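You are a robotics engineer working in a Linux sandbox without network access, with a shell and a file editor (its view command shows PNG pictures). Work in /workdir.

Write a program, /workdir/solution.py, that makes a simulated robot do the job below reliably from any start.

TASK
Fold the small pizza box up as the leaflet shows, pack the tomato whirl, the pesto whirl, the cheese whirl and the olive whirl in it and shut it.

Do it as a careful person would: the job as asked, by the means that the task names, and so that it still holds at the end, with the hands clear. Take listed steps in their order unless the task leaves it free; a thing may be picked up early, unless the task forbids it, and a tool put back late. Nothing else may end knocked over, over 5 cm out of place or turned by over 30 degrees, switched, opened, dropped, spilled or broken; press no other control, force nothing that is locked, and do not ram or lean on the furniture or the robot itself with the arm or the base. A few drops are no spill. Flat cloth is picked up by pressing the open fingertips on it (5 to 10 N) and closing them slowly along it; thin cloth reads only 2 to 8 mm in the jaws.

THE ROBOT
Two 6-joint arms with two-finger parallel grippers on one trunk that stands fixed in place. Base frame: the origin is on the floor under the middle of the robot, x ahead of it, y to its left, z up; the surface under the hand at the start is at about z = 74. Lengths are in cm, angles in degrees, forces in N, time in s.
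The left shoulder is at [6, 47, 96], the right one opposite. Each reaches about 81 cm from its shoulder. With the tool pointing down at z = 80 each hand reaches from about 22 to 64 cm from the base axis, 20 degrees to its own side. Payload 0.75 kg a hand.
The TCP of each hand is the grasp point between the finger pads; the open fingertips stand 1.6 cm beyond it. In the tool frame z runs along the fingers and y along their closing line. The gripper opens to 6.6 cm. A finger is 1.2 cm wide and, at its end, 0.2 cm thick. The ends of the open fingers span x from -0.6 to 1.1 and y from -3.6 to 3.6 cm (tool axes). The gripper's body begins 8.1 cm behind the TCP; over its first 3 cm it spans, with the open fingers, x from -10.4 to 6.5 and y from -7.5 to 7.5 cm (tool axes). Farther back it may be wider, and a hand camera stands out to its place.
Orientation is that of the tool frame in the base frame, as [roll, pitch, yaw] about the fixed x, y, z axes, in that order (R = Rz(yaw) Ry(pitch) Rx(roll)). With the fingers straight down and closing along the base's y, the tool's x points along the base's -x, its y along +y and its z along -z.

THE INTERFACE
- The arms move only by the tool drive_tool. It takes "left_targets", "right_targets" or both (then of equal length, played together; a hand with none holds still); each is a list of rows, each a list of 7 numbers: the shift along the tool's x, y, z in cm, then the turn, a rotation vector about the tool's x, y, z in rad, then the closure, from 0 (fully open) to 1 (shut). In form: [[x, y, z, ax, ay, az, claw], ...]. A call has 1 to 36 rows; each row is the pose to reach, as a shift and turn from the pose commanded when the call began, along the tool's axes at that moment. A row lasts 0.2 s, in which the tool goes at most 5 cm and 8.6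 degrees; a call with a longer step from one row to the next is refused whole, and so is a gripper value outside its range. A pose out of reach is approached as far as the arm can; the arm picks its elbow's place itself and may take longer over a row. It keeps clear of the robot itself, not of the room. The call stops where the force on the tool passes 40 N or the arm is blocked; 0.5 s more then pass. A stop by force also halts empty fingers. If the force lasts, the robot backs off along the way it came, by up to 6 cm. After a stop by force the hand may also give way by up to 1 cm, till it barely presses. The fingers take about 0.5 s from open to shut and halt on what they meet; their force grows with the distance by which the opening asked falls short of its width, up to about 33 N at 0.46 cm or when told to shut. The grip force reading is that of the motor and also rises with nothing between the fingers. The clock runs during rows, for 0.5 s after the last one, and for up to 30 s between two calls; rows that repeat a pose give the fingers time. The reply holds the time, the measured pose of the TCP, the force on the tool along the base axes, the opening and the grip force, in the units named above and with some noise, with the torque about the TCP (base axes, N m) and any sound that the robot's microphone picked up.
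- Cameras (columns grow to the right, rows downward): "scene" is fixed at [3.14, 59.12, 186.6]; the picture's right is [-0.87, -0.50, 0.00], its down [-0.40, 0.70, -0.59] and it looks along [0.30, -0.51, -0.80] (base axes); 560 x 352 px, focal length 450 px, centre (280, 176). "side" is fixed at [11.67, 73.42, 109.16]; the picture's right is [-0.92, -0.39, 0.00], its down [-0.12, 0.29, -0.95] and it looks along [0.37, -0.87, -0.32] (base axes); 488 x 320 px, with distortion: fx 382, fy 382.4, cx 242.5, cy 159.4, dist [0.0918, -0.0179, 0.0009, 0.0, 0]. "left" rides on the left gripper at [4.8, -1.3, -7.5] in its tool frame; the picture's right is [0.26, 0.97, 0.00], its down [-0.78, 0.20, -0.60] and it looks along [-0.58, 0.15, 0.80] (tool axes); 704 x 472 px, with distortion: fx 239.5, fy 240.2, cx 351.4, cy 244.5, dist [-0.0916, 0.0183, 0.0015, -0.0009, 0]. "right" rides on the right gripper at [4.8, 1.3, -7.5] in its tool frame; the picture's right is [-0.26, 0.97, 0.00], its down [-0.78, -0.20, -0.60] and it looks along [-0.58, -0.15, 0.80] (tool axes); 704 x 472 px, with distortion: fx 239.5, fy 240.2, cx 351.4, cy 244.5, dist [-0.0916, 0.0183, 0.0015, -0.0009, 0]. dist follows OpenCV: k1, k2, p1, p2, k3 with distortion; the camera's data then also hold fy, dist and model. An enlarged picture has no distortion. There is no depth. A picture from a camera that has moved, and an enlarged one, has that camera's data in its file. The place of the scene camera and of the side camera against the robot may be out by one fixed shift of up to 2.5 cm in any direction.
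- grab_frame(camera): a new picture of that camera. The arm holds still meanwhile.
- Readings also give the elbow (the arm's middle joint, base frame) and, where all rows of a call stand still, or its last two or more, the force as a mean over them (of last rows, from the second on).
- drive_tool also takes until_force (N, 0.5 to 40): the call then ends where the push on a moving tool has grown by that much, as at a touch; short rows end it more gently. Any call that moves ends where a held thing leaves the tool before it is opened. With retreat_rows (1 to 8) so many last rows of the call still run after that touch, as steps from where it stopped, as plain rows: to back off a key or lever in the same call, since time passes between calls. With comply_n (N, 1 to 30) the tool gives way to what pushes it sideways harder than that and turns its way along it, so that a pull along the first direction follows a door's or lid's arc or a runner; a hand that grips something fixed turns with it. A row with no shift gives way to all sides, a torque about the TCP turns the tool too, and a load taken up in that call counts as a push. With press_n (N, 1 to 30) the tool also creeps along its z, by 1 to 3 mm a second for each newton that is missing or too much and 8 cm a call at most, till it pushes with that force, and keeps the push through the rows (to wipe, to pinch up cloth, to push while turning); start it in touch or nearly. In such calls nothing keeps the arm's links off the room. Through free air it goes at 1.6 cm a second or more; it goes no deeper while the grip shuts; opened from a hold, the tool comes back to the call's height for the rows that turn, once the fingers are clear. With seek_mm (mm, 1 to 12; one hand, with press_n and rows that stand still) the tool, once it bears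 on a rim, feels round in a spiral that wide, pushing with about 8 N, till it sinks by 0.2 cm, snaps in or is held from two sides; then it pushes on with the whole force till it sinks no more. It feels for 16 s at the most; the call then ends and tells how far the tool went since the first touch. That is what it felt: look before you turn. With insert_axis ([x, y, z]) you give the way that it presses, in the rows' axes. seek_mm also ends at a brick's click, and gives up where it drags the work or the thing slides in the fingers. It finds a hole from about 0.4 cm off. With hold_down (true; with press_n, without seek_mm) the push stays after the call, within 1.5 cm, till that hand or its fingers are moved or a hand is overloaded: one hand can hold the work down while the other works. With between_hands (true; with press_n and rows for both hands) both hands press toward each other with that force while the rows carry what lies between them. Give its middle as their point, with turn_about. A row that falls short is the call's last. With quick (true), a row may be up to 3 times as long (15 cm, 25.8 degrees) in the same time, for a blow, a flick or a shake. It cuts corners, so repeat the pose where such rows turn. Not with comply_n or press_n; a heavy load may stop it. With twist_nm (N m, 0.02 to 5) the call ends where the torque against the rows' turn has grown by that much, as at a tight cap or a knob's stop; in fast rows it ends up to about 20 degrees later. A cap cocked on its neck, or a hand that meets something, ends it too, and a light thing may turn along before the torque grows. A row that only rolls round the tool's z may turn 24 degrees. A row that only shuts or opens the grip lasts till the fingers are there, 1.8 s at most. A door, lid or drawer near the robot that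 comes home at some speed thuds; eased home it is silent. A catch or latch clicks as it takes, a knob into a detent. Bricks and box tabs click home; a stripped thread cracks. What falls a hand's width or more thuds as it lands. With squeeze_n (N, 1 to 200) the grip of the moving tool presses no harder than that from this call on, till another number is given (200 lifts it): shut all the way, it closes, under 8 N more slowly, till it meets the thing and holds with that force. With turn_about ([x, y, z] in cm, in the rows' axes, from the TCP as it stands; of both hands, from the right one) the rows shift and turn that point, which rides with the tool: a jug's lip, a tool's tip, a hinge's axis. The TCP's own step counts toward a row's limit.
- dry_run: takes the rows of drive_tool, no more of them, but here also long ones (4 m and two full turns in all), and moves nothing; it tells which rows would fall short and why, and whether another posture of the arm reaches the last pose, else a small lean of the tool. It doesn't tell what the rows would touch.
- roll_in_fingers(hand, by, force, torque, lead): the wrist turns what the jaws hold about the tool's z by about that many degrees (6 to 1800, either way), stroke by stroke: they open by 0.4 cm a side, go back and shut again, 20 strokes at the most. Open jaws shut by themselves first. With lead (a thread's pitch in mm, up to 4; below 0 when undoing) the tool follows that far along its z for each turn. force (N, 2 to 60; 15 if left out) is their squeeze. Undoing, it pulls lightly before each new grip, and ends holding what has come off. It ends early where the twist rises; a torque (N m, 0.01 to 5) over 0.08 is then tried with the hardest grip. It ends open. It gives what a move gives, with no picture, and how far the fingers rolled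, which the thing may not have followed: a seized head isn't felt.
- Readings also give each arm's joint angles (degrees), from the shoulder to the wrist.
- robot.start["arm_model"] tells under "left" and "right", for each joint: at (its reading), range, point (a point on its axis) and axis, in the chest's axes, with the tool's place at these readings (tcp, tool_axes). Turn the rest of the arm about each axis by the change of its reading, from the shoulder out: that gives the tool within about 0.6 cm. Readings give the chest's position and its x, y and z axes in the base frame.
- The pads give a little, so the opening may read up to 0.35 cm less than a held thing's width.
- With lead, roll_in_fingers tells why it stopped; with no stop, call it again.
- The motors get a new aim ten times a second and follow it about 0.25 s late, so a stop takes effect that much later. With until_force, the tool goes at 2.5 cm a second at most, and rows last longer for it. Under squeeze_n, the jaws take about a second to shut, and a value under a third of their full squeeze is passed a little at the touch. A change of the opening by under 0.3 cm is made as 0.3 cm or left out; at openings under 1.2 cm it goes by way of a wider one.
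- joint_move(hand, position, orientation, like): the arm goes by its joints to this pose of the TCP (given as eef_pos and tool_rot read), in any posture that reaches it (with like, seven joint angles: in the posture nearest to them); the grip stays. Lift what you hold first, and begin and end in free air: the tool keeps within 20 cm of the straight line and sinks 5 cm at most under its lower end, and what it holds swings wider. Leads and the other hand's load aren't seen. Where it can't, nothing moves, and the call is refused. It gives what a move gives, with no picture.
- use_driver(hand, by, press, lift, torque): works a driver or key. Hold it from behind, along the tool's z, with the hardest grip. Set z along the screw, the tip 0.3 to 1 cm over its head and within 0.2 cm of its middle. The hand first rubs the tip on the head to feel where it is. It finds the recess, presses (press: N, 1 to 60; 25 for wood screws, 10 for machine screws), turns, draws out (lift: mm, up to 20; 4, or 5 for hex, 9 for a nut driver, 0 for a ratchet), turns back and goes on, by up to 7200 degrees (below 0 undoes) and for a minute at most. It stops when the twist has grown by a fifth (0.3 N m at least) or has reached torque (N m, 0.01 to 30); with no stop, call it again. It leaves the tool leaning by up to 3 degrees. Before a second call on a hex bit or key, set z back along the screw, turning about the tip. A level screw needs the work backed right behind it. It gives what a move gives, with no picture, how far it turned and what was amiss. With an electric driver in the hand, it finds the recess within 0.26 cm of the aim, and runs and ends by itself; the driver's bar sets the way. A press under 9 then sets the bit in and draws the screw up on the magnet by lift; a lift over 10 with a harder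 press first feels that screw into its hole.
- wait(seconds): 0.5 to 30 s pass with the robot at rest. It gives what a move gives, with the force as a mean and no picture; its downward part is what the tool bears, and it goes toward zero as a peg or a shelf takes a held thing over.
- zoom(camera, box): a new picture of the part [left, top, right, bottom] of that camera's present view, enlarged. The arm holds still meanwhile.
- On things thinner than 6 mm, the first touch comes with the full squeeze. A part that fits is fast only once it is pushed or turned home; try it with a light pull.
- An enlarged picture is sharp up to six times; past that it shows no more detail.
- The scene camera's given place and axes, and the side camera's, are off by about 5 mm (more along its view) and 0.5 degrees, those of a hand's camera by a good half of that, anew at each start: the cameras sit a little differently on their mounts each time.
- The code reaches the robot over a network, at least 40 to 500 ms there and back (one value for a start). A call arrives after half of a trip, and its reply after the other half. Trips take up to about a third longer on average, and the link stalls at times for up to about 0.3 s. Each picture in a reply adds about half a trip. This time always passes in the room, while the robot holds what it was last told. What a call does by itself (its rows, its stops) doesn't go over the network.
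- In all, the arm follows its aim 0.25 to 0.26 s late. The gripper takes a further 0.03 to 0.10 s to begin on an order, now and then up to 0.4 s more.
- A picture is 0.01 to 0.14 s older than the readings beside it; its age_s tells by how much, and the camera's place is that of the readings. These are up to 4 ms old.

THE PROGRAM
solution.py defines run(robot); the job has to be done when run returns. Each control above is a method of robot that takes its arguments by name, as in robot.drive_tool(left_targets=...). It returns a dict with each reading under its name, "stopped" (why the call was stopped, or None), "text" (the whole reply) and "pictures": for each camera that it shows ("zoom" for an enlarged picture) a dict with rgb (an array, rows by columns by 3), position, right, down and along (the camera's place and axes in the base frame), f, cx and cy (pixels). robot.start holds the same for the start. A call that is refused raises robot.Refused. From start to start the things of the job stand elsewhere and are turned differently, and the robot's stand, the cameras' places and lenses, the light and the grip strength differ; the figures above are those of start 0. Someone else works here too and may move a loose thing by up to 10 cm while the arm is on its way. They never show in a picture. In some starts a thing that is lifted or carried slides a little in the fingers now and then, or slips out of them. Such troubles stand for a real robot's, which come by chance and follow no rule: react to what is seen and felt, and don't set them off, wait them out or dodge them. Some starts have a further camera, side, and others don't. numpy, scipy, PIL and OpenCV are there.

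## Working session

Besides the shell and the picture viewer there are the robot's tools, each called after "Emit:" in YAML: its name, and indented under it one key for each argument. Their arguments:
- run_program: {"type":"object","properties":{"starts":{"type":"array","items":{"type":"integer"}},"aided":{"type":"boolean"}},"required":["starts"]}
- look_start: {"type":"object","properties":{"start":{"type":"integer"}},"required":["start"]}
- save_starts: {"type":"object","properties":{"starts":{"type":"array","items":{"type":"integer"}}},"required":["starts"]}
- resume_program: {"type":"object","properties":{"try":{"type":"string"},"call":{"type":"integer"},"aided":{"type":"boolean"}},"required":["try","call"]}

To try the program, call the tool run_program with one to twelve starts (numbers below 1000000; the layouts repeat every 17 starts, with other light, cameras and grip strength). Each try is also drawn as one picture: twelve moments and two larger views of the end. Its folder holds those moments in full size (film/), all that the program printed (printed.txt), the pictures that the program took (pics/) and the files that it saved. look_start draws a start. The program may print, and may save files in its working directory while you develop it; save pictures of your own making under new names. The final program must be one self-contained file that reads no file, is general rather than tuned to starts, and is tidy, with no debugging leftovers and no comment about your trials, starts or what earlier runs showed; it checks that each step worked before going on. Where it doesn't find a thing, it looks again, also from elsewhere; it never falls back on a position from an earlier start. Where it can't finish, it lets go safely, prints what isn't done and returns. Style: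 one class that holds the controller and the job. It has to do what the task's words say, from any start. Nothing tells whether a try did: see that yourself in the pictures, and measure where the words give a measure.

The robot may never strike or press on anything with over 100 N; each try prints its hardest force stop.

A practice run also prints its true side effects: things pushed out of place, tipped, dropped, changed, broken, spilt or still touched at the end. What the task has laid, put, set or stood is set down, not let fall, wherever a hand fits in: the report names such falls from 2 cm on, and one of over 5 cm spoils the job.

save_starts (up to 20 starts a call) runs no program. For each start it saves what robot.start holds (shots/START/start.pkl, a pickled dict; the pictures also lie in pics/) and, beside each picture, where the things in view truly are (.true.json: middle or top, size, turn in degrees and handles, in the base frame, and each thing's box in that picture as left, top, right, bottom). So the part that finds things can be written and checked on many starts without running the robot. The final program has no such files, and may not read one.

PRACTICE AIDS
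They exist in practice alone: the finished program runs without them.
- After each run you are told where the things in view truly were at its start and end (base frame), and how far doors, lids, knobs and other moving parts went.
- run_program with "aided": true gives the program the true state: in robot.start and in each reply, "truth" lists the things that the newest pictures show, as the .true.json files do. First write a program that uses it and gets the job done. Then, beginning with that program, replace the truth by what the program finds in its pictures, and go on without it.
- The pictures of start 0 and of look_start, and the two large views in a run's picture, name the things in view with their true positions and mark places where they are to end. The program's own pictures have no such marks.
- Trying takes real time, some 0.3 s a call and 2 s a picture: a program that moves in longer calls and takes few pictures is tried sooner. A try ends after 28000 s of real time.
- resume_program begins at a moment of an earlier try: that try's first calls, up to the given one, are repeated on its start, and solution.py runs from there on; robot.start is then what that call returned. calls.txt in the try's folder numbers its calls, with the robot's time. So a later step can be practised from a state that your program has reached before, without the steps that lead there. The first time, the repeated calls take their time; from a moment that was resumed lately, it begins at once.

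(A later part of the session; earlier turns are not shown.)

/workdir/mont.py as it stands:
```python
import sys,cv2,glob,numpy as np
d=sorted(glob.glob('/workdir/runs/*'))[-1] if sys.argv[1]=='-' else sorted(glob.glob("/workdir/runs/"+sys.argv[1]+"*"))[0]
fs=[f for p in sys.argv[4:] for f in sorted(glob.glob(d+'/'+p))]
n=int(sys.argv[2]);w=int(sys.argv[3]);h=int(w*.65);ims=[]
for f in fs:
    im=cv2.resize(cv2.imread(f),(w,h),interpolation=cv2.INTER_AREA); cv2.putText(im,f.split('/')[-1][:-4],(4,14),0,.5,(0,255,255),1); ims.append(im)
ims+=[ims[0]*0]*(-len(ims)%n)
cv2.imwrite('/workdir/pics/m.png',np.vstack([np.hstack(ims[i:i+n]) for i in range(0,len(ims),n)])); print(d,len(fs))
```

```bash
cd /workdir && python3 mont.py 103_start223 4 480 pics/34[57]_left.png pics/357_left.png pics/360_left.png pics/362_right.png pics/370_left.png pics/39[59]_left.png pics/402_left.png pics/404_right.png pics/413_left.png pics/436_left.png; ls runs/103_start223/film; sed -n 430,447p solution.py; sed -n 605,742p solution.py
```

```text
/workdir/runs/103_start223 12
00_0s.png
01_35s.png
02_84s.png
03_123s.png
04_172s.png
05_242s.png
06_376s.png
07_517s.png
08_640s.png
09_755s.png
10_934s.png
11_1041s.png

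    def angle(self, *names):
        return sum(self.state[FOLDS][self.index[name]] for name in names)

    def expect(self, name, angle, doubt):
        """Forget what was seen of a crease."""
        i = FOLDS.start + self.index[name]
        self.state[i] = angle
        self.spread[i], self.spread[:, i] = 0, 0
        self.spread[i, i] = doubt ** 2

    def disturb(self, shift=1.0, turn=4.0, folds=0.7):
        """Allow for the box having been touched."""
        folds = folds * np.where(self.state[FOLDS][1:] > 5, 1, 0.2)
        self.spread += np.diag(np.r_[np.zeros(12), shift, shift, 0, 0, 0, turn, 0, folds] ** 2)

    # ------------------------------------------------------------------ seeing

        return (weight * (found - 0.3)).sum(), weight.sum()

    def refine(self, view, state, panels, blurs):
        """Pull the model's edges onto the picture's, against what was known before."""
        prior = information = np.linalg.inv(self.spread)
        for blur in blurs:
            edges = self.edges(view, state, panels, int(2.5 * blur) + 1)
            if edges is None:
                break
            odds = edges.like * np.exp(-0.5 * (edges.steps / blur) ** 2)
            total = odds.sum(1) + 1e-9
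            miss = odds @ edges.steps / total
            scatter = odds @ edges.steps ** 2 / total - miss ** 2
            weight = 0.3 * edges.weight * total / (total + 0.3) / (scatter + 0.15 * blur ** 2 + 1)

            def swing(pivots, axes):
                arms = np.cross(edges.points[:, None] - pivots, edges.slope[:, None])
                return np.radians((arms * axes).sum(2))

            creases = np.einsum("pij,pj->pi", edges.turns, self.crease) + edges.shifts
            hinges = np.einsum("pij,pj->pi", edges.turns, self.hinge)
            slope = np.zeros((len(miss), len(state)))
            slope[:, OFFSETS[view.hand]] = -swing(*edges.camera[2:])
            slope[:, PLACE] = edges.slope
            slope[:, TURN] = swing(state[PLACE], np.eye(3))
            slope[:, FOLDS] = swing(creases, hinges) * self.carried[edges.own]
            step = np.zeros(len(state))
            for _ in range(3):
                robust = weight / (1 + ((slope @ step - miss) / (blur + 0.5)) ** 2)
                information = slope.T @ (slope * robust[:, None]) + prior
                step = np.linalg.solve(information, slope.T @ (robust * miss) + prior @ (self.state - state))
            state = state + step
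        return state, information

    def surprise(self, state):
        change = state - self.state
        return change @ np.linalg.solve(self.spread, change)

    def fit(self, view, starts=()):
        """The state that best explains a picture, how sure it is, and the evidence for it."""
        doubts = np.sqrt(np.diag(self.spread)[FOLDS])
        loose = doubts > 6
        firm = ~self.carried[:, loose].any(1)
        everything = np.ones(len(loose), bool)
        if not len(starts):
            root = np.linalg.cholesky(self.spread)
            starts = [self.state + root @ self.random.normal(0, 1.2, len(root)) * (k > 0) for k in range(8)]
        fits = []
        for k, start in enumerate(starts):
            start = np.r_[start[:FOLDS.start], self.state[FOLDS]]
            state = self.refine(view, start, firm, (16, 12, 9, 6, 4, 3, 2))[0]
            evidence, amount = self.agreement(view, state, firm)
            fits.append((evidence - 0.3 * self.surprise(state), state))
            if k >= 1 and max(fit[0] for fit in fits) > max(0.45 * amount, 25):
                break
        state = max(fits, key=lambda fit: fit[0])[1]
        for _ in range(2 if loose.sum() > 1 else 1):
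            for i in np.flatnonzero(loose):
                later = loose & self.carried[:, i] & (np.arange(len(loose)) != i)
                panels = self.carried[:, i] & ~self.carried[:, later].any(1)
                mean = self.state[FOLDS][i]
                angles = np.arange(0, min(mean + 4 * doubts[i], 110), 2.5)
                scores = []
                for angle in angles:
                    state[FOLDS.start + i] = angle
                    odd = np.log1p(((angle - mean) / doubts[i]) ** 2)
                    scores.append(self.agreement(view, state, panels, 2.5)[0] - 0.5 * odd)
                state[FOLDS.start + i] = angles[np.argmax(scores)]
        state, information = self.refine(view, state, everything, (3, 2.5, 2, 1.5, 1.2))
        evidence, amount = self.agreement(view, state, everything)
        return SimpleNamespace(state=state, spread=np.linalg.inv(information), evidence=evidence, amount=amount)

    def candidates(self, view, reach, swing):
        """Likely places of the box around the expected one, by the card's colour in and around its outline."""
        upright = np.r_[self.state[:12], 0, 0, self.state[PLACE][2], 0, 0, 0, self.state[FOLDS]]
        turns, shifts = self.panel_frames(upright)
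        rim, pick = self.rim, np.flatnonzero(self.rim.fold < 0)[::3]
        points, signs = [], []
        for offset in (-1.2, 1.2):
            flat, own = rim.point[pick] + offset * rim.out[pick], rim.panel[pick]
            placed = np.einsum("nij,nj->ni", turns[own], flat) + shifts[own]
            keep = (self.panel_at(flat) < 0) & (placed[:, 2] < shifts[0][2] + 1) if offset > 0 else own >= 0
            points.append(placed[keep])
            signs.append(np.full(keep.sum(), -np.sign(offset) / max(keep.sum(), 1)))
        points, signs = np.vstack(points), np.concatenate(signs)
        card = view.card * np.clip((0.95 - view.warm) / 0.15, 0, 1)
        layer = cv2.GaussianBlur(((2 * card - 1) * view.free).astype(np.float32), (0, 0), 3)
        grid = np.arange(-reach, reach + 0.1, 1.5)
        places = np.stack(np.meshgrid(grid, grid, [0.0]), -1).reshape(-1, 3) + [*self.state[PLACE][:2], 0]
        camera, found = self.camera(view, self.state), []
        for yaw in self.yaw + np.arange(-swing, swing + 0.1, 6):
            pixels = self.project(view, camera, points @ self.rot(UP, yaw).T + places[:, None])
            scores = self.sample(layer, pixels) @ signs
            found.append((scores.max(), *places[scores.argmax(), :2], yaw))
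        starts = []
        for _, x, y, yaw in sorted(found, reverse=True)[:8]:
            starts.append(self.state.copy())
            starts[-1][[PLACE.start, PLACE.start + 1, TURN.stop - 1]] = x, y, yaw
        return starts

    def locate(self, view, shapes=(), reach=12, swing=36):
        """Update the estimate from a picture, trying each of these shapes. False if the box isn't found."""
        self.spread[OFFSETS[view.hand], OFFSETS[view.hand]] += np.diag([0.1, 0.1, 0.15, 0.3, 0.3, 0.2]) ** 2
        self.disturb(0.05, 0.2, 0.1)
        known, fits = (self.state, self.spread), []
        for moved in (False, True):
            for shape in shapes or [{}]:
                self.state, self.spread = known[0].copy(), known[1].copy()
                for name, angle in shape.items():
                    self.expect(name, angle, min(2 + angle / 2, 5.9))
                if moved:
                    self.disturb(0.7 * reach, 0.6 * swing)
                fits.append((moved, self.fit(view, self.candidates(view, reach, swing) if moved else ())))
            best = max(fits, key=lambda fit: fit[1].evidence - 6 * fit[0])[1]
            if best.evidence >= max(0.35 * best.amount, 15):
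                break
        found = best.evidence >= max(0.15 * best.amount, 8)
        self.state, self.spread = (best.state, best.spread) if found else known
        self.state[FOLDS] = np.maximum(self.state[FOLDS], -0.5)
        return found

    def look(self, hand, shapes=()):
        if not self.locate(self.take(hand), shapes):
            raise RuntimeError("the box isn't where it was expected")

    def overlook(self, hand, x, y):
        """A picture from high above a point, with the camera looking nearly straight down."""
        self.travel(hand, self.goal(np.array([x, y, self.state[PLACE][2] + 25]), self.pointing(0, 25, 180), OPEN), 3)
        return self.take(hand)

    def find_box(self, swing, shapes=()):
        """Look for the box from one place after another, and give the picture that shows it."""
        for x, y in LOOKOUTS["left"]:
            view = self.overlook("left", x, y)
            if self.locate(view, shapes, 27, swing):
                return view
        raise RuntimeError("the box isn't to be seen")
```

View /workdir/pics/m.png

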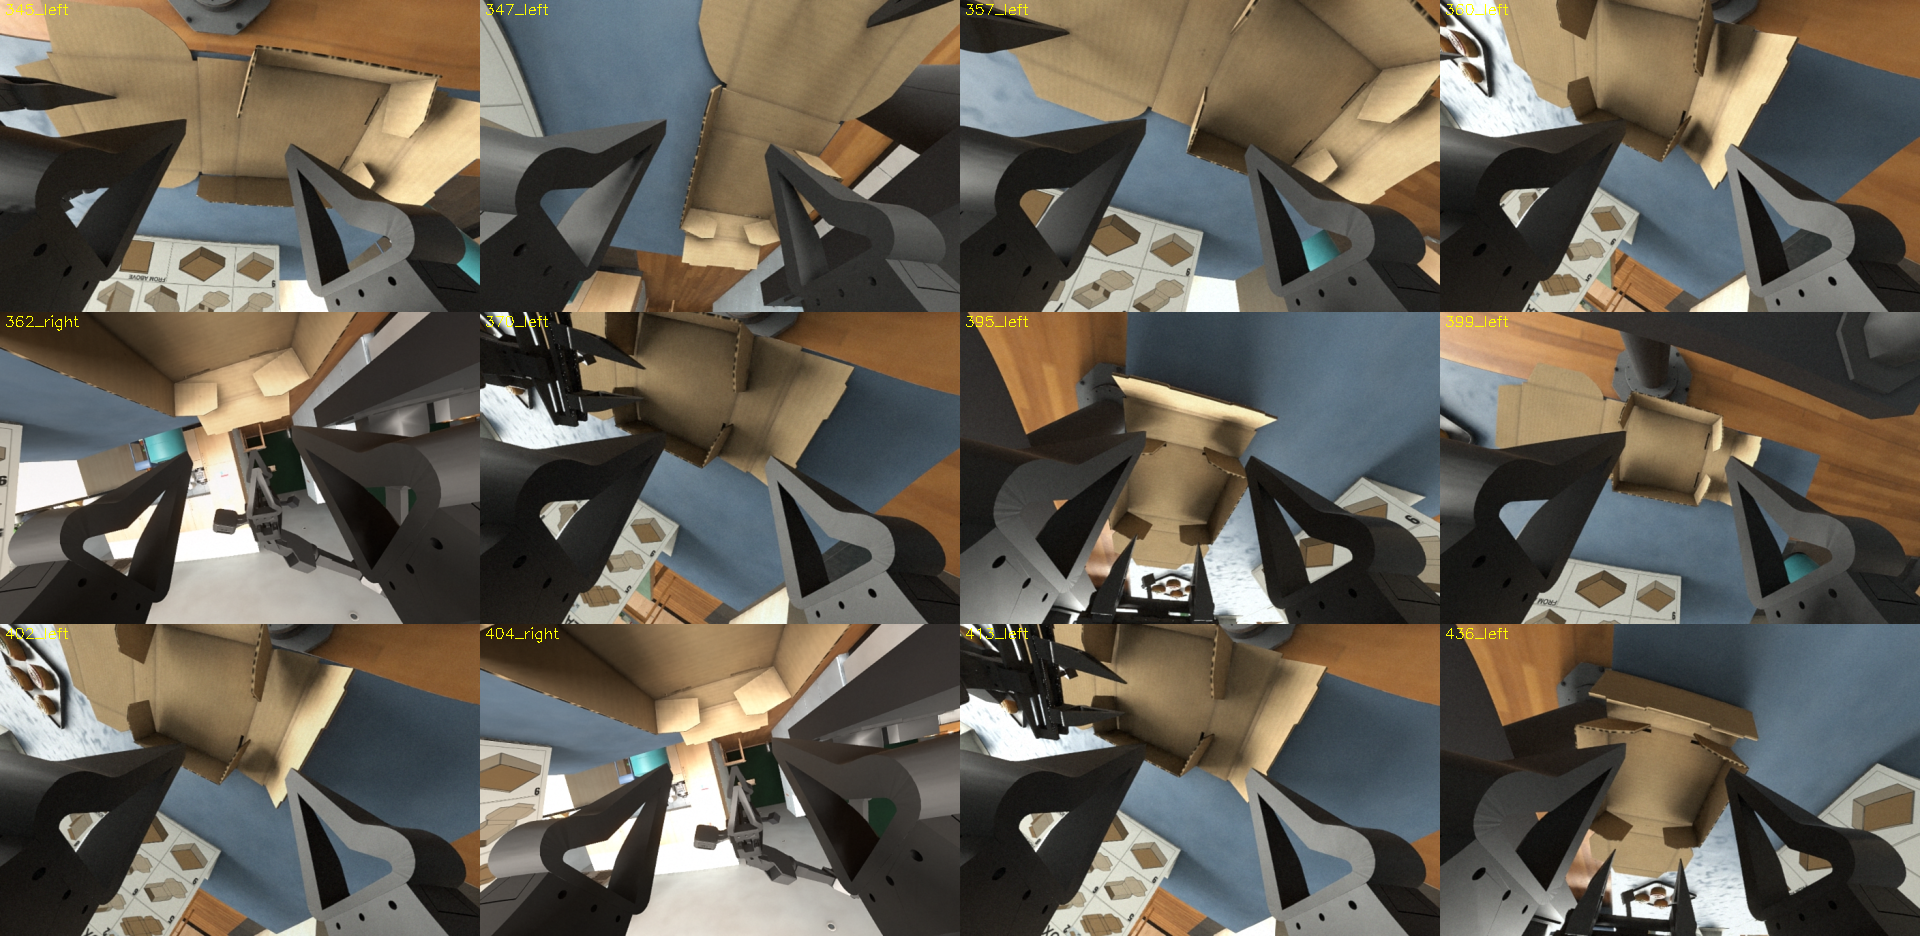

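```bash
cd /workdir && python3 mont.py 103_start223 3 640 pics/2[789]?_*.png pics/309_left.png pics/315_left.png; cat dev.py | head -150
```

```text
/workdir/runs/103_start223 9
import os,sys,pickle,time,traceback,inspect
os.environ.setdefault('OPENBLAS_NUM_THREADS','1')
from job import *
np.set_printoptions(suppress=True,precision=2,linewidth=220)
NM={'front wall':'front','wall top':'top','inner wall':'inner','back wall':'back','lid flap':'flap','right lid wing':'right wing','left lid wing':'left wing'}
def short(n): return ''.join(w[0] for w in n.split()) if ' ' in n else n[:2]
class Link:
    def __init__(s,r,n=0): s.r=r; s.start=r.start; s.n=n; s.T={}; s.fresh={}; s.note(r.start); s.Refused=r.Refused; s.t=0
    def note(s,o):
        s.fresh={}
        for t in o.get('truth',[]):
            n=t['name'].replace('small pizza box','').strip(); s.fresh[NM.get(n,n) or 'box']=t
        s.T.update(s.fresh); s.t=o.get('time_s',getattr(s,'t',0))
    def __getattr__(s,k):
        f=getattr(s.r,k)
        def g(**a):
            o=f(**a); s.n+=1; s.note(o)
            ex=[l[:170] for l in o['text'].split('\n') if not l.startswith(('left_','right_','time_s','chest','left joints','right joints','stops so far'))]
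            if ex and k=='drive_tool': print('   !!',s.n,[e[:110] for e in ex])
            return o
        return g
class Dev(PizzaBoxJob):
    def __init__(s,robot,state=None):
        if not isinstance(robot,Off): sys.stdout=open('log.txt','w',buffering=1)
        if state:
            s.table=s.loose=None; s.clicks=0; s.limit=60.5; s.dropped=False; s.missed=[]
            s.__dict__.update(pickle.load(open(state if state[0]=='/' else '/workdir/runs/'+state,'rb'))); s.robot=Link(robot,s.calls); s.robot.T={**s.T,**s.robot.T}; s.build_blank()
            for a in s.arms.values(): a.gain=getattr(a,'gain',.9); a.held=getattr(a,'held',None); a.trust=getattr(a,'trust',0)
        else: super().__init__(Link(robot))
        s.dump=True; s.told={}
    def save(s,name):
        s.calls=s.robot.n; s.T=s.robot.T; s.reading={k:v for k,v in s.reading.items() if k!='pictures'}
        pickle.dump({k:v for k,v in s.__dict__.items() if k not in('robot','sheet')},open(name+'.pkl','wb')); print('SAVED',name,'at call',s.calls)
    def tr(s,all=False):
        T=s.robot.T; b=T.get('box'); now={short(n):round(t['now']) for n,t in T.items() if 'now' in t}
        if b: now['@']=f"{b['centre'][0]},{b['centre'][1]},{b['yaw']%360:.0f}"+(f" tilt{b['tilt']}" if b['tilt'] else '')
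        o={k:v for k,v in now.items() if (all and v!=0) or (v!=s.told.get(k,0) if k=='@' else abs(v-s.told.get(k,0))>1)}; s.told.update(o)
        return ' '.join(f'{k}={v}' for k,v in o.items())
    def draw(s,view,state):
        im=view.rgb.copy(); e=s.edges(view,state,np.ones(15,bool),3)
        if e:
            for uv,l,f in zip(e.pixels,e.like.max(1),e.free):
                if f: cv2.circle(im,tuple(np.round(uv*8).astype(int)),10,(0,255,0) if l>.35 else (255,0,0),-1,cv2.LINE_AA,3)
        return im
    def fit(s,view,starts=()):
        f=super().fit(view,starts); s.fits.append(f); return f
    def locate(s,view,shapes=(),reach=12,swing=36):
        k=dict(reach=reach,swing=swing)
        pri=(s.state.copy(),s.spread.copy()); s.fits=[]; ok=super().locate(view,shapes,**k); T=s.robot.fresh
        f=next((f for f in s.fits if f.state is s.state),None) or max(s.fits,key=lambda f:f.evidence); st=f.state
        b=s.robot.T.get('box'); e=f"({st[12]-b['centre'][0]:.1f},{st[13]-b['centre'][1]:.1f},{s.wrap(st[17]-b['yaw']):.0f})" if b else ''
        sd=np.sqrt(np.diag(s.spread))
        a=' '.join(f"{short(n)}={st[18+i]:.0f}"+(f"/{T[n]['now']:.0f}" if n in T else '') for n,i in s.index.items() if i and(pri[1][18+i,18+i]>36 or(shapes and n in shapes[0])or(n in T and abs(T[n]['now']-st[18+i])>7)))
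        print(f" {s.robot.n} look {view.hand[0]} {'ok' if ok else 'FAIL'} {f.evidence:.0f}/{f.amount:.0f} {[round(f.evidence) for f in s.fits] if len(s.fits)>1 else ''} box {st[12]:.1f},{st[13]:.1f},{st[17]:.0f} e{e} {a}")
        if s.dump:
            cv2.imwrite(f'v{s.robot.n:03d}.jpg',s.draw(view,st)[:,:,::-1],[1,80]); s.fits=[]
            pickle.dump((pri,shapes,k,{k:v for k,v in s.reading.items() if k!='pictures'},view.hand,{h:(a.mount,a.cast,a.held) for h,a in s.arms.items()},T,{**s.pic,'rgb':cv2.imencode('.png',s.pic['rgb'])[1]}),open(f'v{s.robot.n:03d}.pk','wb'))
        return ok
    def find_mount(s,view):
        f=super().find_mount(view)
        if f[0]>s.arms[view.hand].trust: print(' ',s.robot.n,'mount',view.hand,round(f[0],2),f[1])
        return f
    def prepare(s,hand,picture):
        s.pic=picture; return super().prepare(hand,picture)
    def save(s,name):
        s.calls=s.robot.n; s.T=s.robot.T; s.reading={k:v for k,v in s.reading.items() if k!='pictures'}
        pickle.dump({k:v for k,v in s.__dict__.items() if k not in('robot','sheet','pic','fits')},open(name+'.pkl','wb')); print('SAVED',name,'at call',s.calls)
    def move(s,h,*goals,**k):
        ok=super().move(h,*goals,**k); f=sys._getframe(1)
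        while f.f_code.co_name in('go','carry','lift'): f=f.f_back
        tag=f.f_code.co_name; ch=s.tr()
        if tag in('settle','travel') and ok and not ch: return ok
        tip,R=s.pose(h); a=s.arms[h]; aim=s.forward(h,a.aim+s.state[OFFSETS[h]])[0]; B=s.rot(UP,s.yaw); v=lambda x,n:','.join(f'{c:.{n}f}' for c in x)
        print(f"   {s.robot.n} {tag} {h[0]}{'' if ok else ' STOP'} at {v(s.in_box(tip),1)} e {v((tip-aim)@B,1)} w{s.opening(h):.1f}/{a.gap:.1f} g{s.reading[h+'_grip_force']:.0f} F{v(s.reading[h+'_force'],0)} | {ch}")
        return ok
    def feel_table(s,job,inside):
        super().feel_table(job,inside); print('     lift',round(job.lift,2))
    def bring(s,place):
        print(' ',s.robot.n,'bring',np.round(s.state[[12,13,17]],1),'->',place); super().bring(place)
    def attempt(s,name,step,creases,shapes):
        i=[x[0] for x in s.steps_of_job()].index(name); ok=super().attempt(name,step,creases,shapes)
        print(f"== {i} {name}: {'ok' if ok else 'FAILED'} t={s.robot.t:.0f} | {s.tr(True)}"); s.save(f's{i}'); return ok
    def do(s,a,b=99):
        for st in s.steps_of_job()[a:b+1]:
            if not s.attempt(*st): return False
        if b==99: s.withdraw()
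        return True
    def snap(s,name,p=None,r=10,cam='side'):
        if not hasattr(s,'cams'): s.cams={}
        if cam not in s.cams: s.cams[cam]={k:v for k,v in s.robot.grab_frame(camera=cam)['pictures'][cam].items()}
        c=s.cams[cam]; d=(s.spot(0,0,3) if p is None else p)-c['position']; z=d@c['along']; u=c['cx']+c['f']*(d@c['right'])/z; v=c['cy']+c['f']*(d@c['down'])/z; w=c['f']*r/z; H,W=c['rgb'].shape[:2]
        o=s.robot.zoom(camera=cam,box=[int(x) for x in np.clip([u-1.5*w,v-w,u+1.5*w,v+w],0,[W,H,W,H])]); cv2.imwrite(name+'.png',o['pictures']['zoom']['rgb'][:,:,::-1])
    def whirls(s,view,middle,reach,height=None):
        F=PizzaBoxJob.whirls(s,view,middle,reach,height); W={k[:3]:np.array(t['centre']) for k,t in s.robot.T.items() if 'whirl' in k}; o=[]; im=view.rgb.copy()
        for f in F:
            k=min(W,key=lambda k:np.linalg.norm((W[k]-f.top)[:2])) if W else ''
            o.append(f"{k} {f.score:.2f} {np.round((f.top-(W[k] if W else 0))[:2],1)}")
            a=np.linspace(0,6.28,24)
            for uv in s.project(view,s.camera(view,s.state),f.top+2.6*np.c_[np.cos(a),np.sin(a),0*a]): cv2.circle(im,tuple(np.round(uv).astype(int)),1,(0,255,255),-1)
        print(f" {s.robot.n} whirls",' | '.join(o))
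        if s.dump: cv2.imwrite(f'w{s.robot.n:03d}.jpg',im[:,:,::-1],[1,80])
        return F
    def find_raised(s,whirls,view,aside):
        z=[w.top[2] for w in whirls]; super().find_raised(whirls,view,aside); W={k[:3]:np.array(t['centre']) for k,t in s.robot.T.items() if 'whirl' in k}
        print('     raised',[round(float(w.top[2]-a),1) for w,a in zip(whirls,z)],{k:np.round(s.in_box(c),1).tolist() for k,c in W.items()})
    def find_table(s,views):
        super().find_table(views); near=lambda y:next((x for x in np.arange(5,60,.5) if (s.table@[x,y,1]).max()<0),-1)
        print('  table near edge at y=-10,5,20,35:',[float(near(y)) for y in(-10,5,20,35)],'left end',max([y for y in range(70) if (s.table@[42,y,1]).max()<0]),'tray',s.loose.mean(0))
def guard(f):
    def run(robot):
        try: f(robot)
        except Exception as e: print(''.join(l for l in traceback.format_exc().splitlines(True) if '^^' not in l and '~~' not in l)[-900:])
    return run
class Off:
    offline=1; Refused=Exception
    def __init__(s,n):
        import json
        s.start=pickle.load(open(f'/workdir/shots/{n}/start.pkl','rb')); s.start['truth']=[t for c in s.start['pictures'] for t in json.load(open(f'/workdir/shots/{n}/pics/000_{c}.true.json'))['things']]
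def replay(path,start=7):
    d=Dev(Off(start%17)); d.dump=False; pri,shapes,k,d.reading,hand,arms,T,pic=pickle.load(open(path,'rb')); d.state,d.spread=pri[0].copy(),pri[1].copy()
    st=os.path.dirname(path)+'/s0.pkl'
    if os.path.exists(st): d.arms=pickle.load(open(st,'rb'))['arms']
    for h,(m,c,held) in arms.items(): d.arms[h].mount,d.arms[h].cast,d.arms[h].held=m,c,held
    d.robot.fresh=T; d.robot.T=T; return d,d.prepare(hand,{**pic,'rgb':cv2.imdecode(pic['rgb'],1)}),shapes,k
```

View /workdir/pics/m.png

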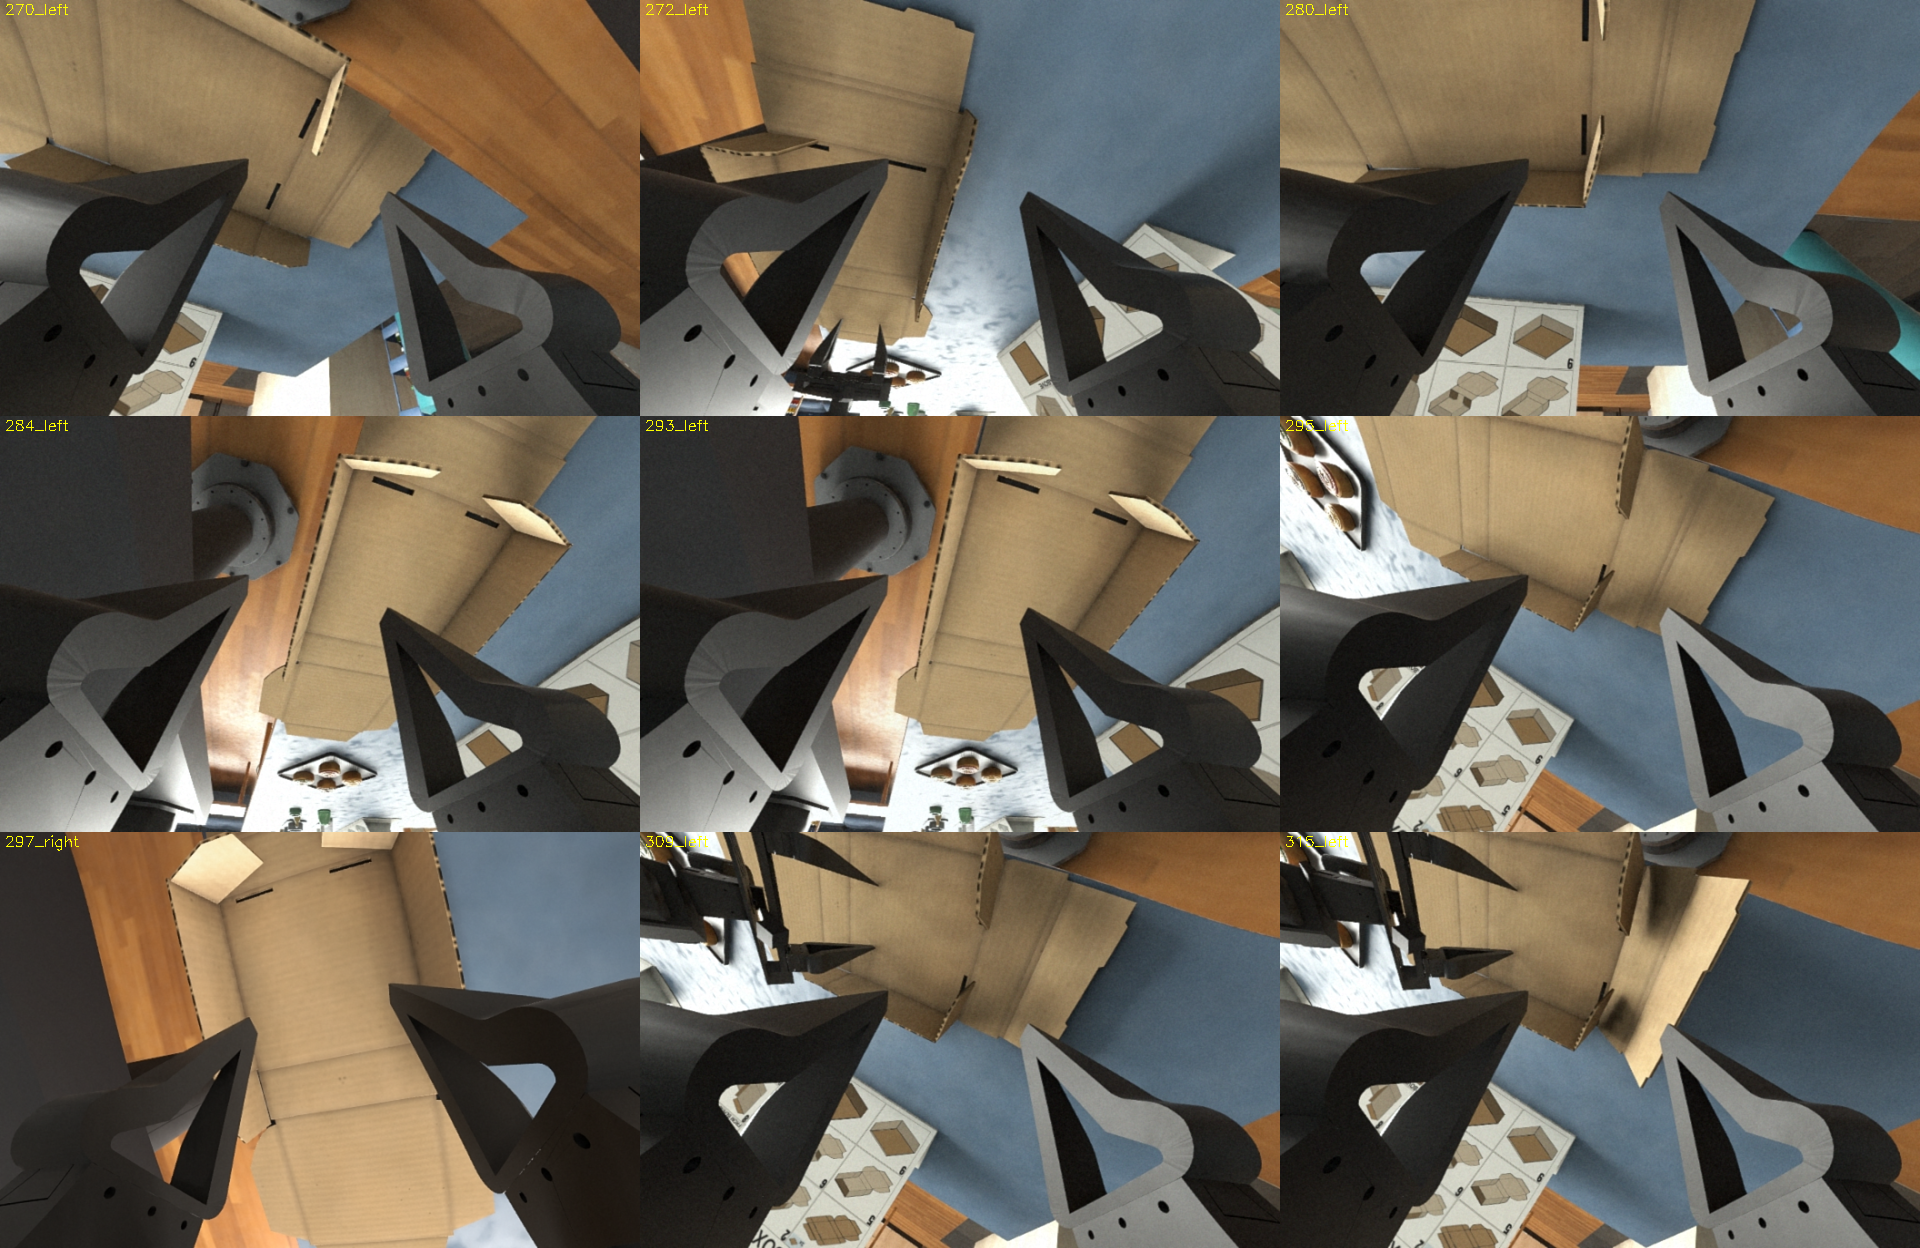

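```bash
cd /workdir && for d in runs/100_start* runs/097_start* runs/091_start* runs/095_start* runs/094_start*; do [ -f $d/log.txt ] || continue; python3 - "$d" <<'E'
import sys,re
L=open(sys.argv[1]+'/log.txt').read().split('\n')
i2=[i for i,l in enumerate(L) if l.startswith('== 2')]; i3=[i for i,l in enumerate(L) if l.startswith('== 3')]
if not i2 or not i3: sys.exit()
seg=L[i2[0]:i3[0]+1]; seq=[]
for l in seg:
    m=re.match(r'\s+\d+ (curl_strip|raise_strip|push_front)',l)
    if m and (not seq or seq[-1]!=m[1][0].upper()): seq.append(m[1][0].upper())
    if 'look l' in l and 'fr=' in l: seq.append('/'.join(re.findall(r'(?:fr|to|in)=([-\d]+(?:/[-\d]+)?)',l)[:1]))
print(sys.argv[1][5:],' '.join(seq),'|',' '.join(re.findall(r'\b(?:fr|to|in|rfe|lfe|rs|ls)=[-\d]+',L[i3[0]])))
E
done
```

```text
100_start100 0/0 C 0/0 R 36/36 | rs=75 rfe=81 fr=36 to=2 in=18 ls=75 lfe=80
100_start118 -0/0 C -0/-0 R 36/37 | rs=76 ls=78 fr=37 to=3 lfe=81 in=14 rfe=81
100_start119 -0/0 C -0/0 C -0/0 R 36/38 | rs=76 ls=78 fr=38 lfe=81 to=3 in=15 rfe=83
100_start120 -0/1 C -0/0 R 37/37 | rs=76 rfe=85 fr=37 to=6 ls=78 in=14 lfe=82
100_start121 -0/0 C -0/0 R 36/37 | rs=76 ls=75 rfe=80 fr=36 to=2 lfe=80 in=15
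100_start122 -0/0 C -0/0 R 37/37 | rs=76 ls=77 rfe=81 fr=37 to=3 lfe=80 in=13
100_start123 -0/0 C -0/0 R 35/36 | rs=73 rfe=80 fr=36 to=3 in=14 ls=74 lfe=80
100_start124 -0/0 C -0/-0 R 33/35 | rs=75 rfe=81 fr=35 to=4 ls=77 in=14 lfe=80
100_start125 -0/0 C -0/0 R 33/36 | rs=72 ls=75 fr=36 rfe=79 to=2 in=17 lfe=80
100_start126 -0/0 C -0/0 R 34/37 | rs=76 rfe=82 fr=37 ls=74 to=7 in=10 lfe=80
100_start127 -0/0 C -0/0 R 37/37 | rs=77 rfe=82 fr=37 to=2 in=15 ls=77 lfe=81
100_start151 -0/0 C -0/-0 R 38/38 | rs=76 rfe=80 fr=38 to=6 in=9 ls=76 lfe=79
097_start100 -0/0 C 0/-0 R 35/36 | rs=72 rfe=81 fr=36 to=2 in=17 ls=76 lfe=81
097_start110 0/0 C 0/0 R 37/38 | rs=75 rfe=80 fr=38 to=3 in=13 ls=76 lfe=79
097_start111 -0/0 C -0/0 R 33/35 | rs=74 rfe=81 fr=35 to=3 in=16 lfe=81 ls=77
097_start112 -0/0 C 0/-0 R 36/36 | rs=75 ls=78 fr=36 to=3 lfe=79 rfe=83 in=16
097_start113 -0/0 C -0/0 R 32/34 | rs=73 rfe=81 fr=34 to=2 in=17 ls=77 lfe=79
097_start114 -0/0 C -0/0 R 32/34 | rs=72 ls=78 rfe=79 fr=34 to=2 lfe=79 in=18
097_start115 -0/0 C -0/0 R 36/37 | rs=75 ls=78 lfe=80 fr=36 to=4 in=12 rfe=79
097_start116 -0/0 C 0/0 R 34/37 | ls=75 rs=74 fr=37 to=2 lfe=79 in=15 rfe=80
097_start117 1/1 C 1/-0 R 35/36 | rs=76 rfe=81 fr=36 ls=72 to=3 lfe=82 in=16
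097_start134 0/0 C 0/0 0/0 C 0/0 0/0 C 0/0 0/0 C | rs=77 rfe=81 ls=76 lfe=82
091_start28 1/0 C 0/0 R 35/37 | rs=74 rfe=80 fr=37 to=2 in=16 ls=74 lfe=79
091_start33 0/0 C 0/0 R 37/37 | rs=74 ls=76 fr=37 to=5 lfe=79 in=13 rfe=80
091_start34 0/0 C 0/-0 R 36/35 | rs=75 ls=75 fr=35 lfe=82 to=2 in=18 rfe=82
091_start35 -0/0 C 0/0 R 36/37 | rs=72 rfe=81 fr=37 to=2 ls=77 in=17 lfe=79
091_start36 -0/0 C 0/0 -0/0 C 0/-0 R 35/36 | rs=72 ls=75 rfe=80 fr=35 to=2 lfe=79 in=18
091_start39 0/0 C -0/-0 R 34/35 | rs=75 rfe=80 fr=35 to=3 ls=75 in=15 lfe=79
091_start42 0/1 C 0/0 R 38/38 | rs=74 ls=78 rfe=82 fr=38 to=11 in=8 lfe=82
091_start44 0/0 C 0/0 0/0 C 0/0 0/0 C 0/0 R 37/37 | rs=74 ls=76 rfe=80 fr=37 to=5 lfe=79 in=13
091_start46 0/0 C 0/1 R 37/37 | rs=76 rfe=82 fr=37 ls=77 to=3 lfe=80 in=13
091_start47 -0/0 C -0/0 R 33/34 | rs=76 ls=78 lfe=80 fr=34 to=1 in=20 rfe=81
091_start48 -0/0 C 0/0 R 34/35 | ls=78 rs=75 fr=35 to=2 lfe=81 in=17 rfe=80
091_start49 0/0 C 1/0 R 37/36 | rs=74 rfe=79 fr=36 ls=74 to=3 lfe=82 in=18
```

```bash
cd /workdir && sed -n '/^== 2/,/^== 6/p' runs/100_start121/log.txt | cut -c1-170 | grep -v "fold_ear\|SAVED" | head -80; cat go; cat build.sh
```

```text
== 2 fold in the front ears: ok t=432 | rs=76 ls=76 rfe=80 lfe=80 @=39.0,16.1,179
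  228 bring [ 39.1  16.2 178.8] -> [ 39.  14. 180.]
 230 look l ok 81/162  box 39.1,16.2,179 e(0.1,0.1,-0) 
   233 pull l at 9.1,-2.0,2.5 e 0.2,-0.0,0.0 w3.5/3.5 g0 F1,-3,4 | 
   234 pull l at 9.1,-2.2,2.4 e 0.1,-0.2,-0.1 w0.3/0.0 g8 F4,-2,7 | rs=84 @=38.1,16.2,179
   235 pull l at 8.9,-2.0,2.6 e -0.0,0.0,0.1 w0.2/0.0 g12 F-7,10,4 | rs=89 @=38.0,13.8,181 tilt1
   236 pull l at 9.1,-1.8,12.2 e 0.1,0.2,0.2 w6.6/6.6 g0 F-1,-0,-8 | rs=78 @=38.0,13.8,181
 238 look l ok 79/161  box 38.3,13.9,180 e(0.3,0.1,-1) 
 240 look l ok 60/117 [60, 57, 52, 43, 36, 23, 19, 34] box 38.4,13.8,180 e(0.4,0.0,-1) fr=-0/0 to=-0/-0 in=-0/-0
 242 look r ok 53/148  box 38.4,13.9,180 e(0.4,0.1,-1) 
   244 pin r at -0.1,4.3,0.6 e -0.1,-0.2,0.3 w6.6/6.6 g0 F15,23,16 | @=38.1,13.9,181
   247 settle l at -0.1,-17.1,1.6 e -0.1,0.0,0.1 w6.6/6.6 g0 F-10,4,2 | @=38.1,13.8,181
   248 curl_strip l at -0.1,-16.1,0.5 e -0.1,0.1,0.2 w6.6/6.6 g0 F-14,20,11 | 
   249 curl_strip l at -0.1,-14.3,4.4 e -0.1,0.2,0.2 w6.6/6.6 g0 F-4,15,2 | to=14 in=35 @=38.1,13.6,181
   250 curl_strip l at -0.1,-17.0,8.3 e -0.1,0.1,-0.1 w6.6/6.6 g0 F-2,2,-7 | to=0 in=13
 252 look l ok 45/91 [43, 45, 43, 31, 22] box 38.4,13.8,180 e(0.3,0.2,-1) fr=-0/0 to=1/0 in=15/13
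   256 raise_strip l at -0.3,-5.0,9.6 e -0.3,-0.1,0.1 w6.6/6.6 g0 F-10,10,3 | rs=76 rfe=86 fr=79 to=10 lfe=86 in=28
   257 raise_strip l at -0.1,-14.5,14.6 e -0.1,-0.1,0.1 w6.6/6.6 g0 F-1,-0,-8 | rfe=80 fr=37 to=2 lfe=80 in=15
 259 look l ok 44/96 [15, 16, 40, 41, 44] box 38.4,13.9,180 e(0.3,0.3,-1) fr=36/37 to=3/2 in=15/15
   260 stand_front r at 0.2,4.6,10.1 e 0.3,0.1,-0.5 w6.6/6.6 g0 F-2,-3,-7 | @=38.1,13.7,181
== 3 raise the front wall: ok t=498 | rs=76 ls=75 rfe=80 fr=36 to=2 lfe=80 in=15 @=38.1,13.7,181
  261 bring [ 38.4  13.9 180.3] -> [ 39.  21. 180.]
 263 look l ok 85/170  box 38.5,13.8,180 e(0.4,0.1,-1) 
   266 pull l at 8.8,-2.0,2.5 e -0.1,-0.0,0.0 w3.5/3.5 g0 F1,-2,4 | 
   267 pull l at 8.7,-2.0,2.4 e -0.2,-0.0,-0.1 w0.2/0.0 g14 F4,-3,8 | rs=87 fr=34 @=37.6,13.7,181
   268 pull l at 8.9,-1.8,2.5 e -0.1,0.2,0.0 w0.2/0.0 g13 F7,-9,-6 | rfe=82 @=37.9,20.5,180
   269 pull l at 8.8,-1.9,12.4 e -0.2,0.1,0.4 w6.6/6.6 g0 F-1,1,-8 | rs=78 rfe=80
 271 look l ok 78/170  box 38.4,20.7,179 e(0.5,0.2,-1) 
 273 look r ok 40/99  box 38.3,20.6,179 e(0.4,0.1,-1) 
   277 pin r at -0.2,23.8,0.6 e -0.2,-0.2,0.3 w6.6/6.6 g0 F5,7,18 | @=38.0,20.6,180
 279 look l ok 48/98  box 38.3,20.5,179 e(0.3,-0.1,-1) rbe=0/0
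 288 look l ok 79/174  box 38.3,20.5,179 e(0.3,0.0,-1) rbe=83/81
 290 look l ok 65/134  box 38.3,20.6,179 e(0.3,0.1,-1) lbe=-0/0
 299 look l ok 63/136  box 38.2,20.6,179 e(0.2,0.1,-1) lbe=87/85
== 4 fold in the back ears: ok t=586 | rbe=81 lbe=85 rs=78 ls=75 rfe=80 fr=33 to=2 lfe=80 in=15 @=38.0,20.5,180
 302 look l ok 68/140 [67, 68, 37, 25, 47] box 38.2,20.6,179 e(0.2,0.1,-1) fr=32/33 to=2/2 in=15/15
 304 look r ok 56/129  box 38.3,20.6,179 e(0.3,0.1,-1) 
   307 hold_sides r at -0.0,3.2,4.8 e -0.0,-0.1,0.2 w6.5/6.6 g0 F-7,-11,10 | 
   308 hold_sides r at -0.1,3.2,4.7 e -0.1,-0.0,0.2 w6.5/6.6 g0 F6,8,17 | rs=80
   309 hold_sides r at -0.1,3.4,4.3 e -0.1,0.1,0.1 w5.4/5.6 g0 F-4,-6,22 | rbe=78 rs=86 ls=80
   310 hold_sides r at 0.1,3.3,4.0 e 0.1,0.1,0.1 w4.5/4.7 g0 F1,-0,25 | rs=92 ls=87 rfe=88 fr=31 @=38.1,20.6,180
   311 hold_sides r at 0.2,3.3,3.8 e 0.2,0.1,0.1 w4.0/4.0 g0 F-7,-11,27 | lfe=82 @=38.2,20.6,179
 312 look l ok 54/115  box 38.5,20.7,179 e(0.3,0.1,0) 
   315 roll_strip l at -0.0,-8.2,4.9 e -0.0,-0.5,0.3 w2.9/2.9 g1 F0,6,0 | rbe=80 ls=89 rfe=90 fr=90 to=55 lfe=90 in=28 @=38.3,20.6,179
   316 roll_strip r at 0.3,3.4,10.5 e 0.3,0.1,-1.3 w6.6/6.6 g0 F-3,-3,-7 | in=26 @=38.3,20.4,180
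   317 roll_strip l at -0.1,-7.9,4.5 e -0.1,-0.1,0.3 w2.6/2.5 g1 F-3,3,3 | rs=89 to=81
   318 roll_strip l at -0.2,-7.8,4.4 e -0.2,0.1,0.5 w2.1/2.0 g2 F-2,1,4 | to=97
   319 roll_strip l at -0.0,-7.5,3.4 e -0.0,0.1,0.1 w2.5/2.5 g0 F-8,4,6 | in=44
   320 roll_strip l at -0.1,-7.2,2.5 e -0.1,0.2,-0.0 w2.8/3.0 g2 F-5,2,9 | in=48
   321 roll_strip l at 0.1,-7.7,1.2 e 0.1,-0.1,-0.1 w3.8/3.9 g3 F-8,8,5 | in=52 @=38.3,21.1,180
   322 pinch_wall l at 0.2,-7.9,1.1 e 0.2,-0.1,-0.2 w3.1/3.2 g4 F-8,5,4 | fr=88 to=87 in=72 @=38.1,20.7,179 tilt1
   !! 323 ['stopped in row 2 (left hand): the held thing left the tool; the commanded pose is now the measured one']
   324 pinch_wall l at 0.3,-8.0,1.3 e 0.3,-0.1,0.0 w2.8/2.8 g1 F-0,-0,-1 | ba=2 to=81 in=80 @=38.0,21.0,179 tilt2
   325 pinch_wall l at 0.2,-8.1,1.0 e 0.2,-0.1,-0.2 w2.2/2.4 g4 F10,-8,-5 | to=83 in=83 @=38.1,20.8,179 tilt2
   !! 326 ['stopped in row 3 (left hand): the held thing left the tool; the commanded pose is now the measured one']
   327 pinch_wall l at 0.2,-8.1,1.0 e 0.2,-0.1,-0.2 w1.9/1.9 g0 F8,-6,-5 | ba=0 fr=90 to=70 in=104 @=38.2,20.6,179
   328 pinch_wall l at 0.2,-8.1,0.9 e 0.2,0.0,-0.3 w1.5/1.5 g0 F10,-8,-6 | 
   !! 329 ['stopped in row 3 (left hand): the held thing left the tool; the commanded pose is now the measured one']
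   330 pinch_wall l at 0.2,-8.4,1.0 e 0.2,-0.2,-0.1 w1.1/1.1 g1 F0,-1,-6 | in=109 @=38.2,20.8,179
   331 pinch_wall l at 0.2,-8.4,1.0 e 0.2,-0.1,-0.2 w0.8/0.7 g14 F10,-7,-0 | @=38.2,20.7,179
   332 stroke_wall l at -0.0,-8.3,1.3 e -0.0,0.0,0.1 w0.8/0.0 g14 F5,-3,-6 | @=38.4,20.6,179 tilt1
   333 stroke_wall l at -0.0,-8.3,1.3 e -0.0,0.0,0.1 w0.8/0.0 g14 F5,-4,-6 | 
   334 stroke_wall l at 0.2,-8.4,0.9 e 0.2,-0.1,0.1 w0.9/0.0 g14 F1,0,24 | to=78 in=102 @=38.2,20.7,179
   335 stroke_wall l at 0.0,-9.7,10.0 e 0.0,-0.0,-0.0 w6.6/6.6 g0 F-1,1,-8 | in=100 @=38.2,20.6,179
 337 look l ok 52/117 [26, 36, 38, 52] box 38.6,20.8,179 e(0.4,0.2,-0) fr=90/90 to=83/79 in=95/100
   !! 340 ['heard: click, click']
   340 seat_tabs l at -0.1,-8.0,5.5 e -0.1,0.1,0.1 w6.5/6.6 g0 F-1,-0,34 | to=90 in=89
   341 seat_tabs l at -0.1,-8.2,12.4 e 0.0,-0.1,-0.1 w6.6/6.6 g0 F-1,1,-8 | 
 342 look l ok 54/115 [27, 34, 36, 54] box 38.6,20.8,179 e(0.4,0.2,0) fr=89/89 to=82/90 in=95/89
== 5 roll the front wall in: ok t=671 | rbe=80 lbe=84 rs=89 ls=89 rfe=90 fr=89 to=90 lfe=90 in=89 @=38.2,20.6,179
 345 look l ok 49/102  box 38.7,20.8,179 e(0.5,0.2,0) 
   348 square_ear l at 7.2,8.6,3.0 e 0.2,-0.2,-0.2 w6.3/6.3 g0 F-2,4,4 | 
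   !! 349 ['stopped in row 18 (left hand): the held thing left the tool; the commanded pose is now the measured one']
   350 square_ear l at 8.2,4.4,3.2 e 0.1,0.2,-0.0 w0.4/0.4 g24 F8,-9,-6 | rbe=172 @=38.7,23.3,176
   351 square_ear l at 7.2,8.9,12.1 e 0.1,0.2,0.1 w6.3/6.3 g0 F0,2,-8 | rbe=96 @=38.9,23.4,175
 353 look l ok 34/61  box 39.4,23.5,175 e(0.5,0.1,0) rbe=90/96
 355 look l ok 52/104  box 39.4,23.5,175 e(0.5,0.1,0) rbe=96/96
 357 look l ok 49/102  box 39.5,23.4,175 e(0.6,0.0,0) 
   359 square_ear l at -7.0,8.6,3.2 e -0.1,-0.0,0.0 w6.3/6.3 g0 F3,-1,4 | 
   360 square_ear l at -8.1,4.1,3.1 e -0.0,-0.1,-0.1 w0.6/0.4 g8 F-8,5,4 | lbe=172 @=39.5,25.9,172
#!/bin/sh
# ./go a b [run/state] : write a dev solution that does steps a..b
cd /workdir; sh build.sh; python3 -c "import dev" || exit 1
cat > solution.py <<E
import sys
sys.path.insert(0,'/workdir')
from dev import *
@guard
def run(robot):
    d=Dev(robot${3:+,'$3.pkl'})
    $4
    d.do($1,$2)
E
[ -n "$3" ] && python3 -c "import pickle;print('call',pickle.load(open('/workdir/runs/$3.pkl','rb'))['calls'])"
true
cd /workdir; cat p0_head.py p1_arm.py p2_box.py p3_see.py p4_job.py p5_pack.py p9_tail.py > job.py
```

```bash
cd /workdir && cat > solution.py <<'E'
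import cv2
def show(o):
    print(' '.join(f"{t['name'].replace('small pizza box','').strip() or 'box'}={t.get('now', t['centre'])}" for t in o.get('truth',[]) if 'pizza' in t['name']))
def run(robot):
    show(robot.start)
    for c in ('left','side','scene','right'):
        show(robot.grab_frame(camera=c))
    o=robot.zoom(camera='side',box=[60,120,300,280]); cv2.imwrite('z.png',o['pictures']['zoom']['rgb'][:,:,::-1])
E
```

```text
(no output)
```

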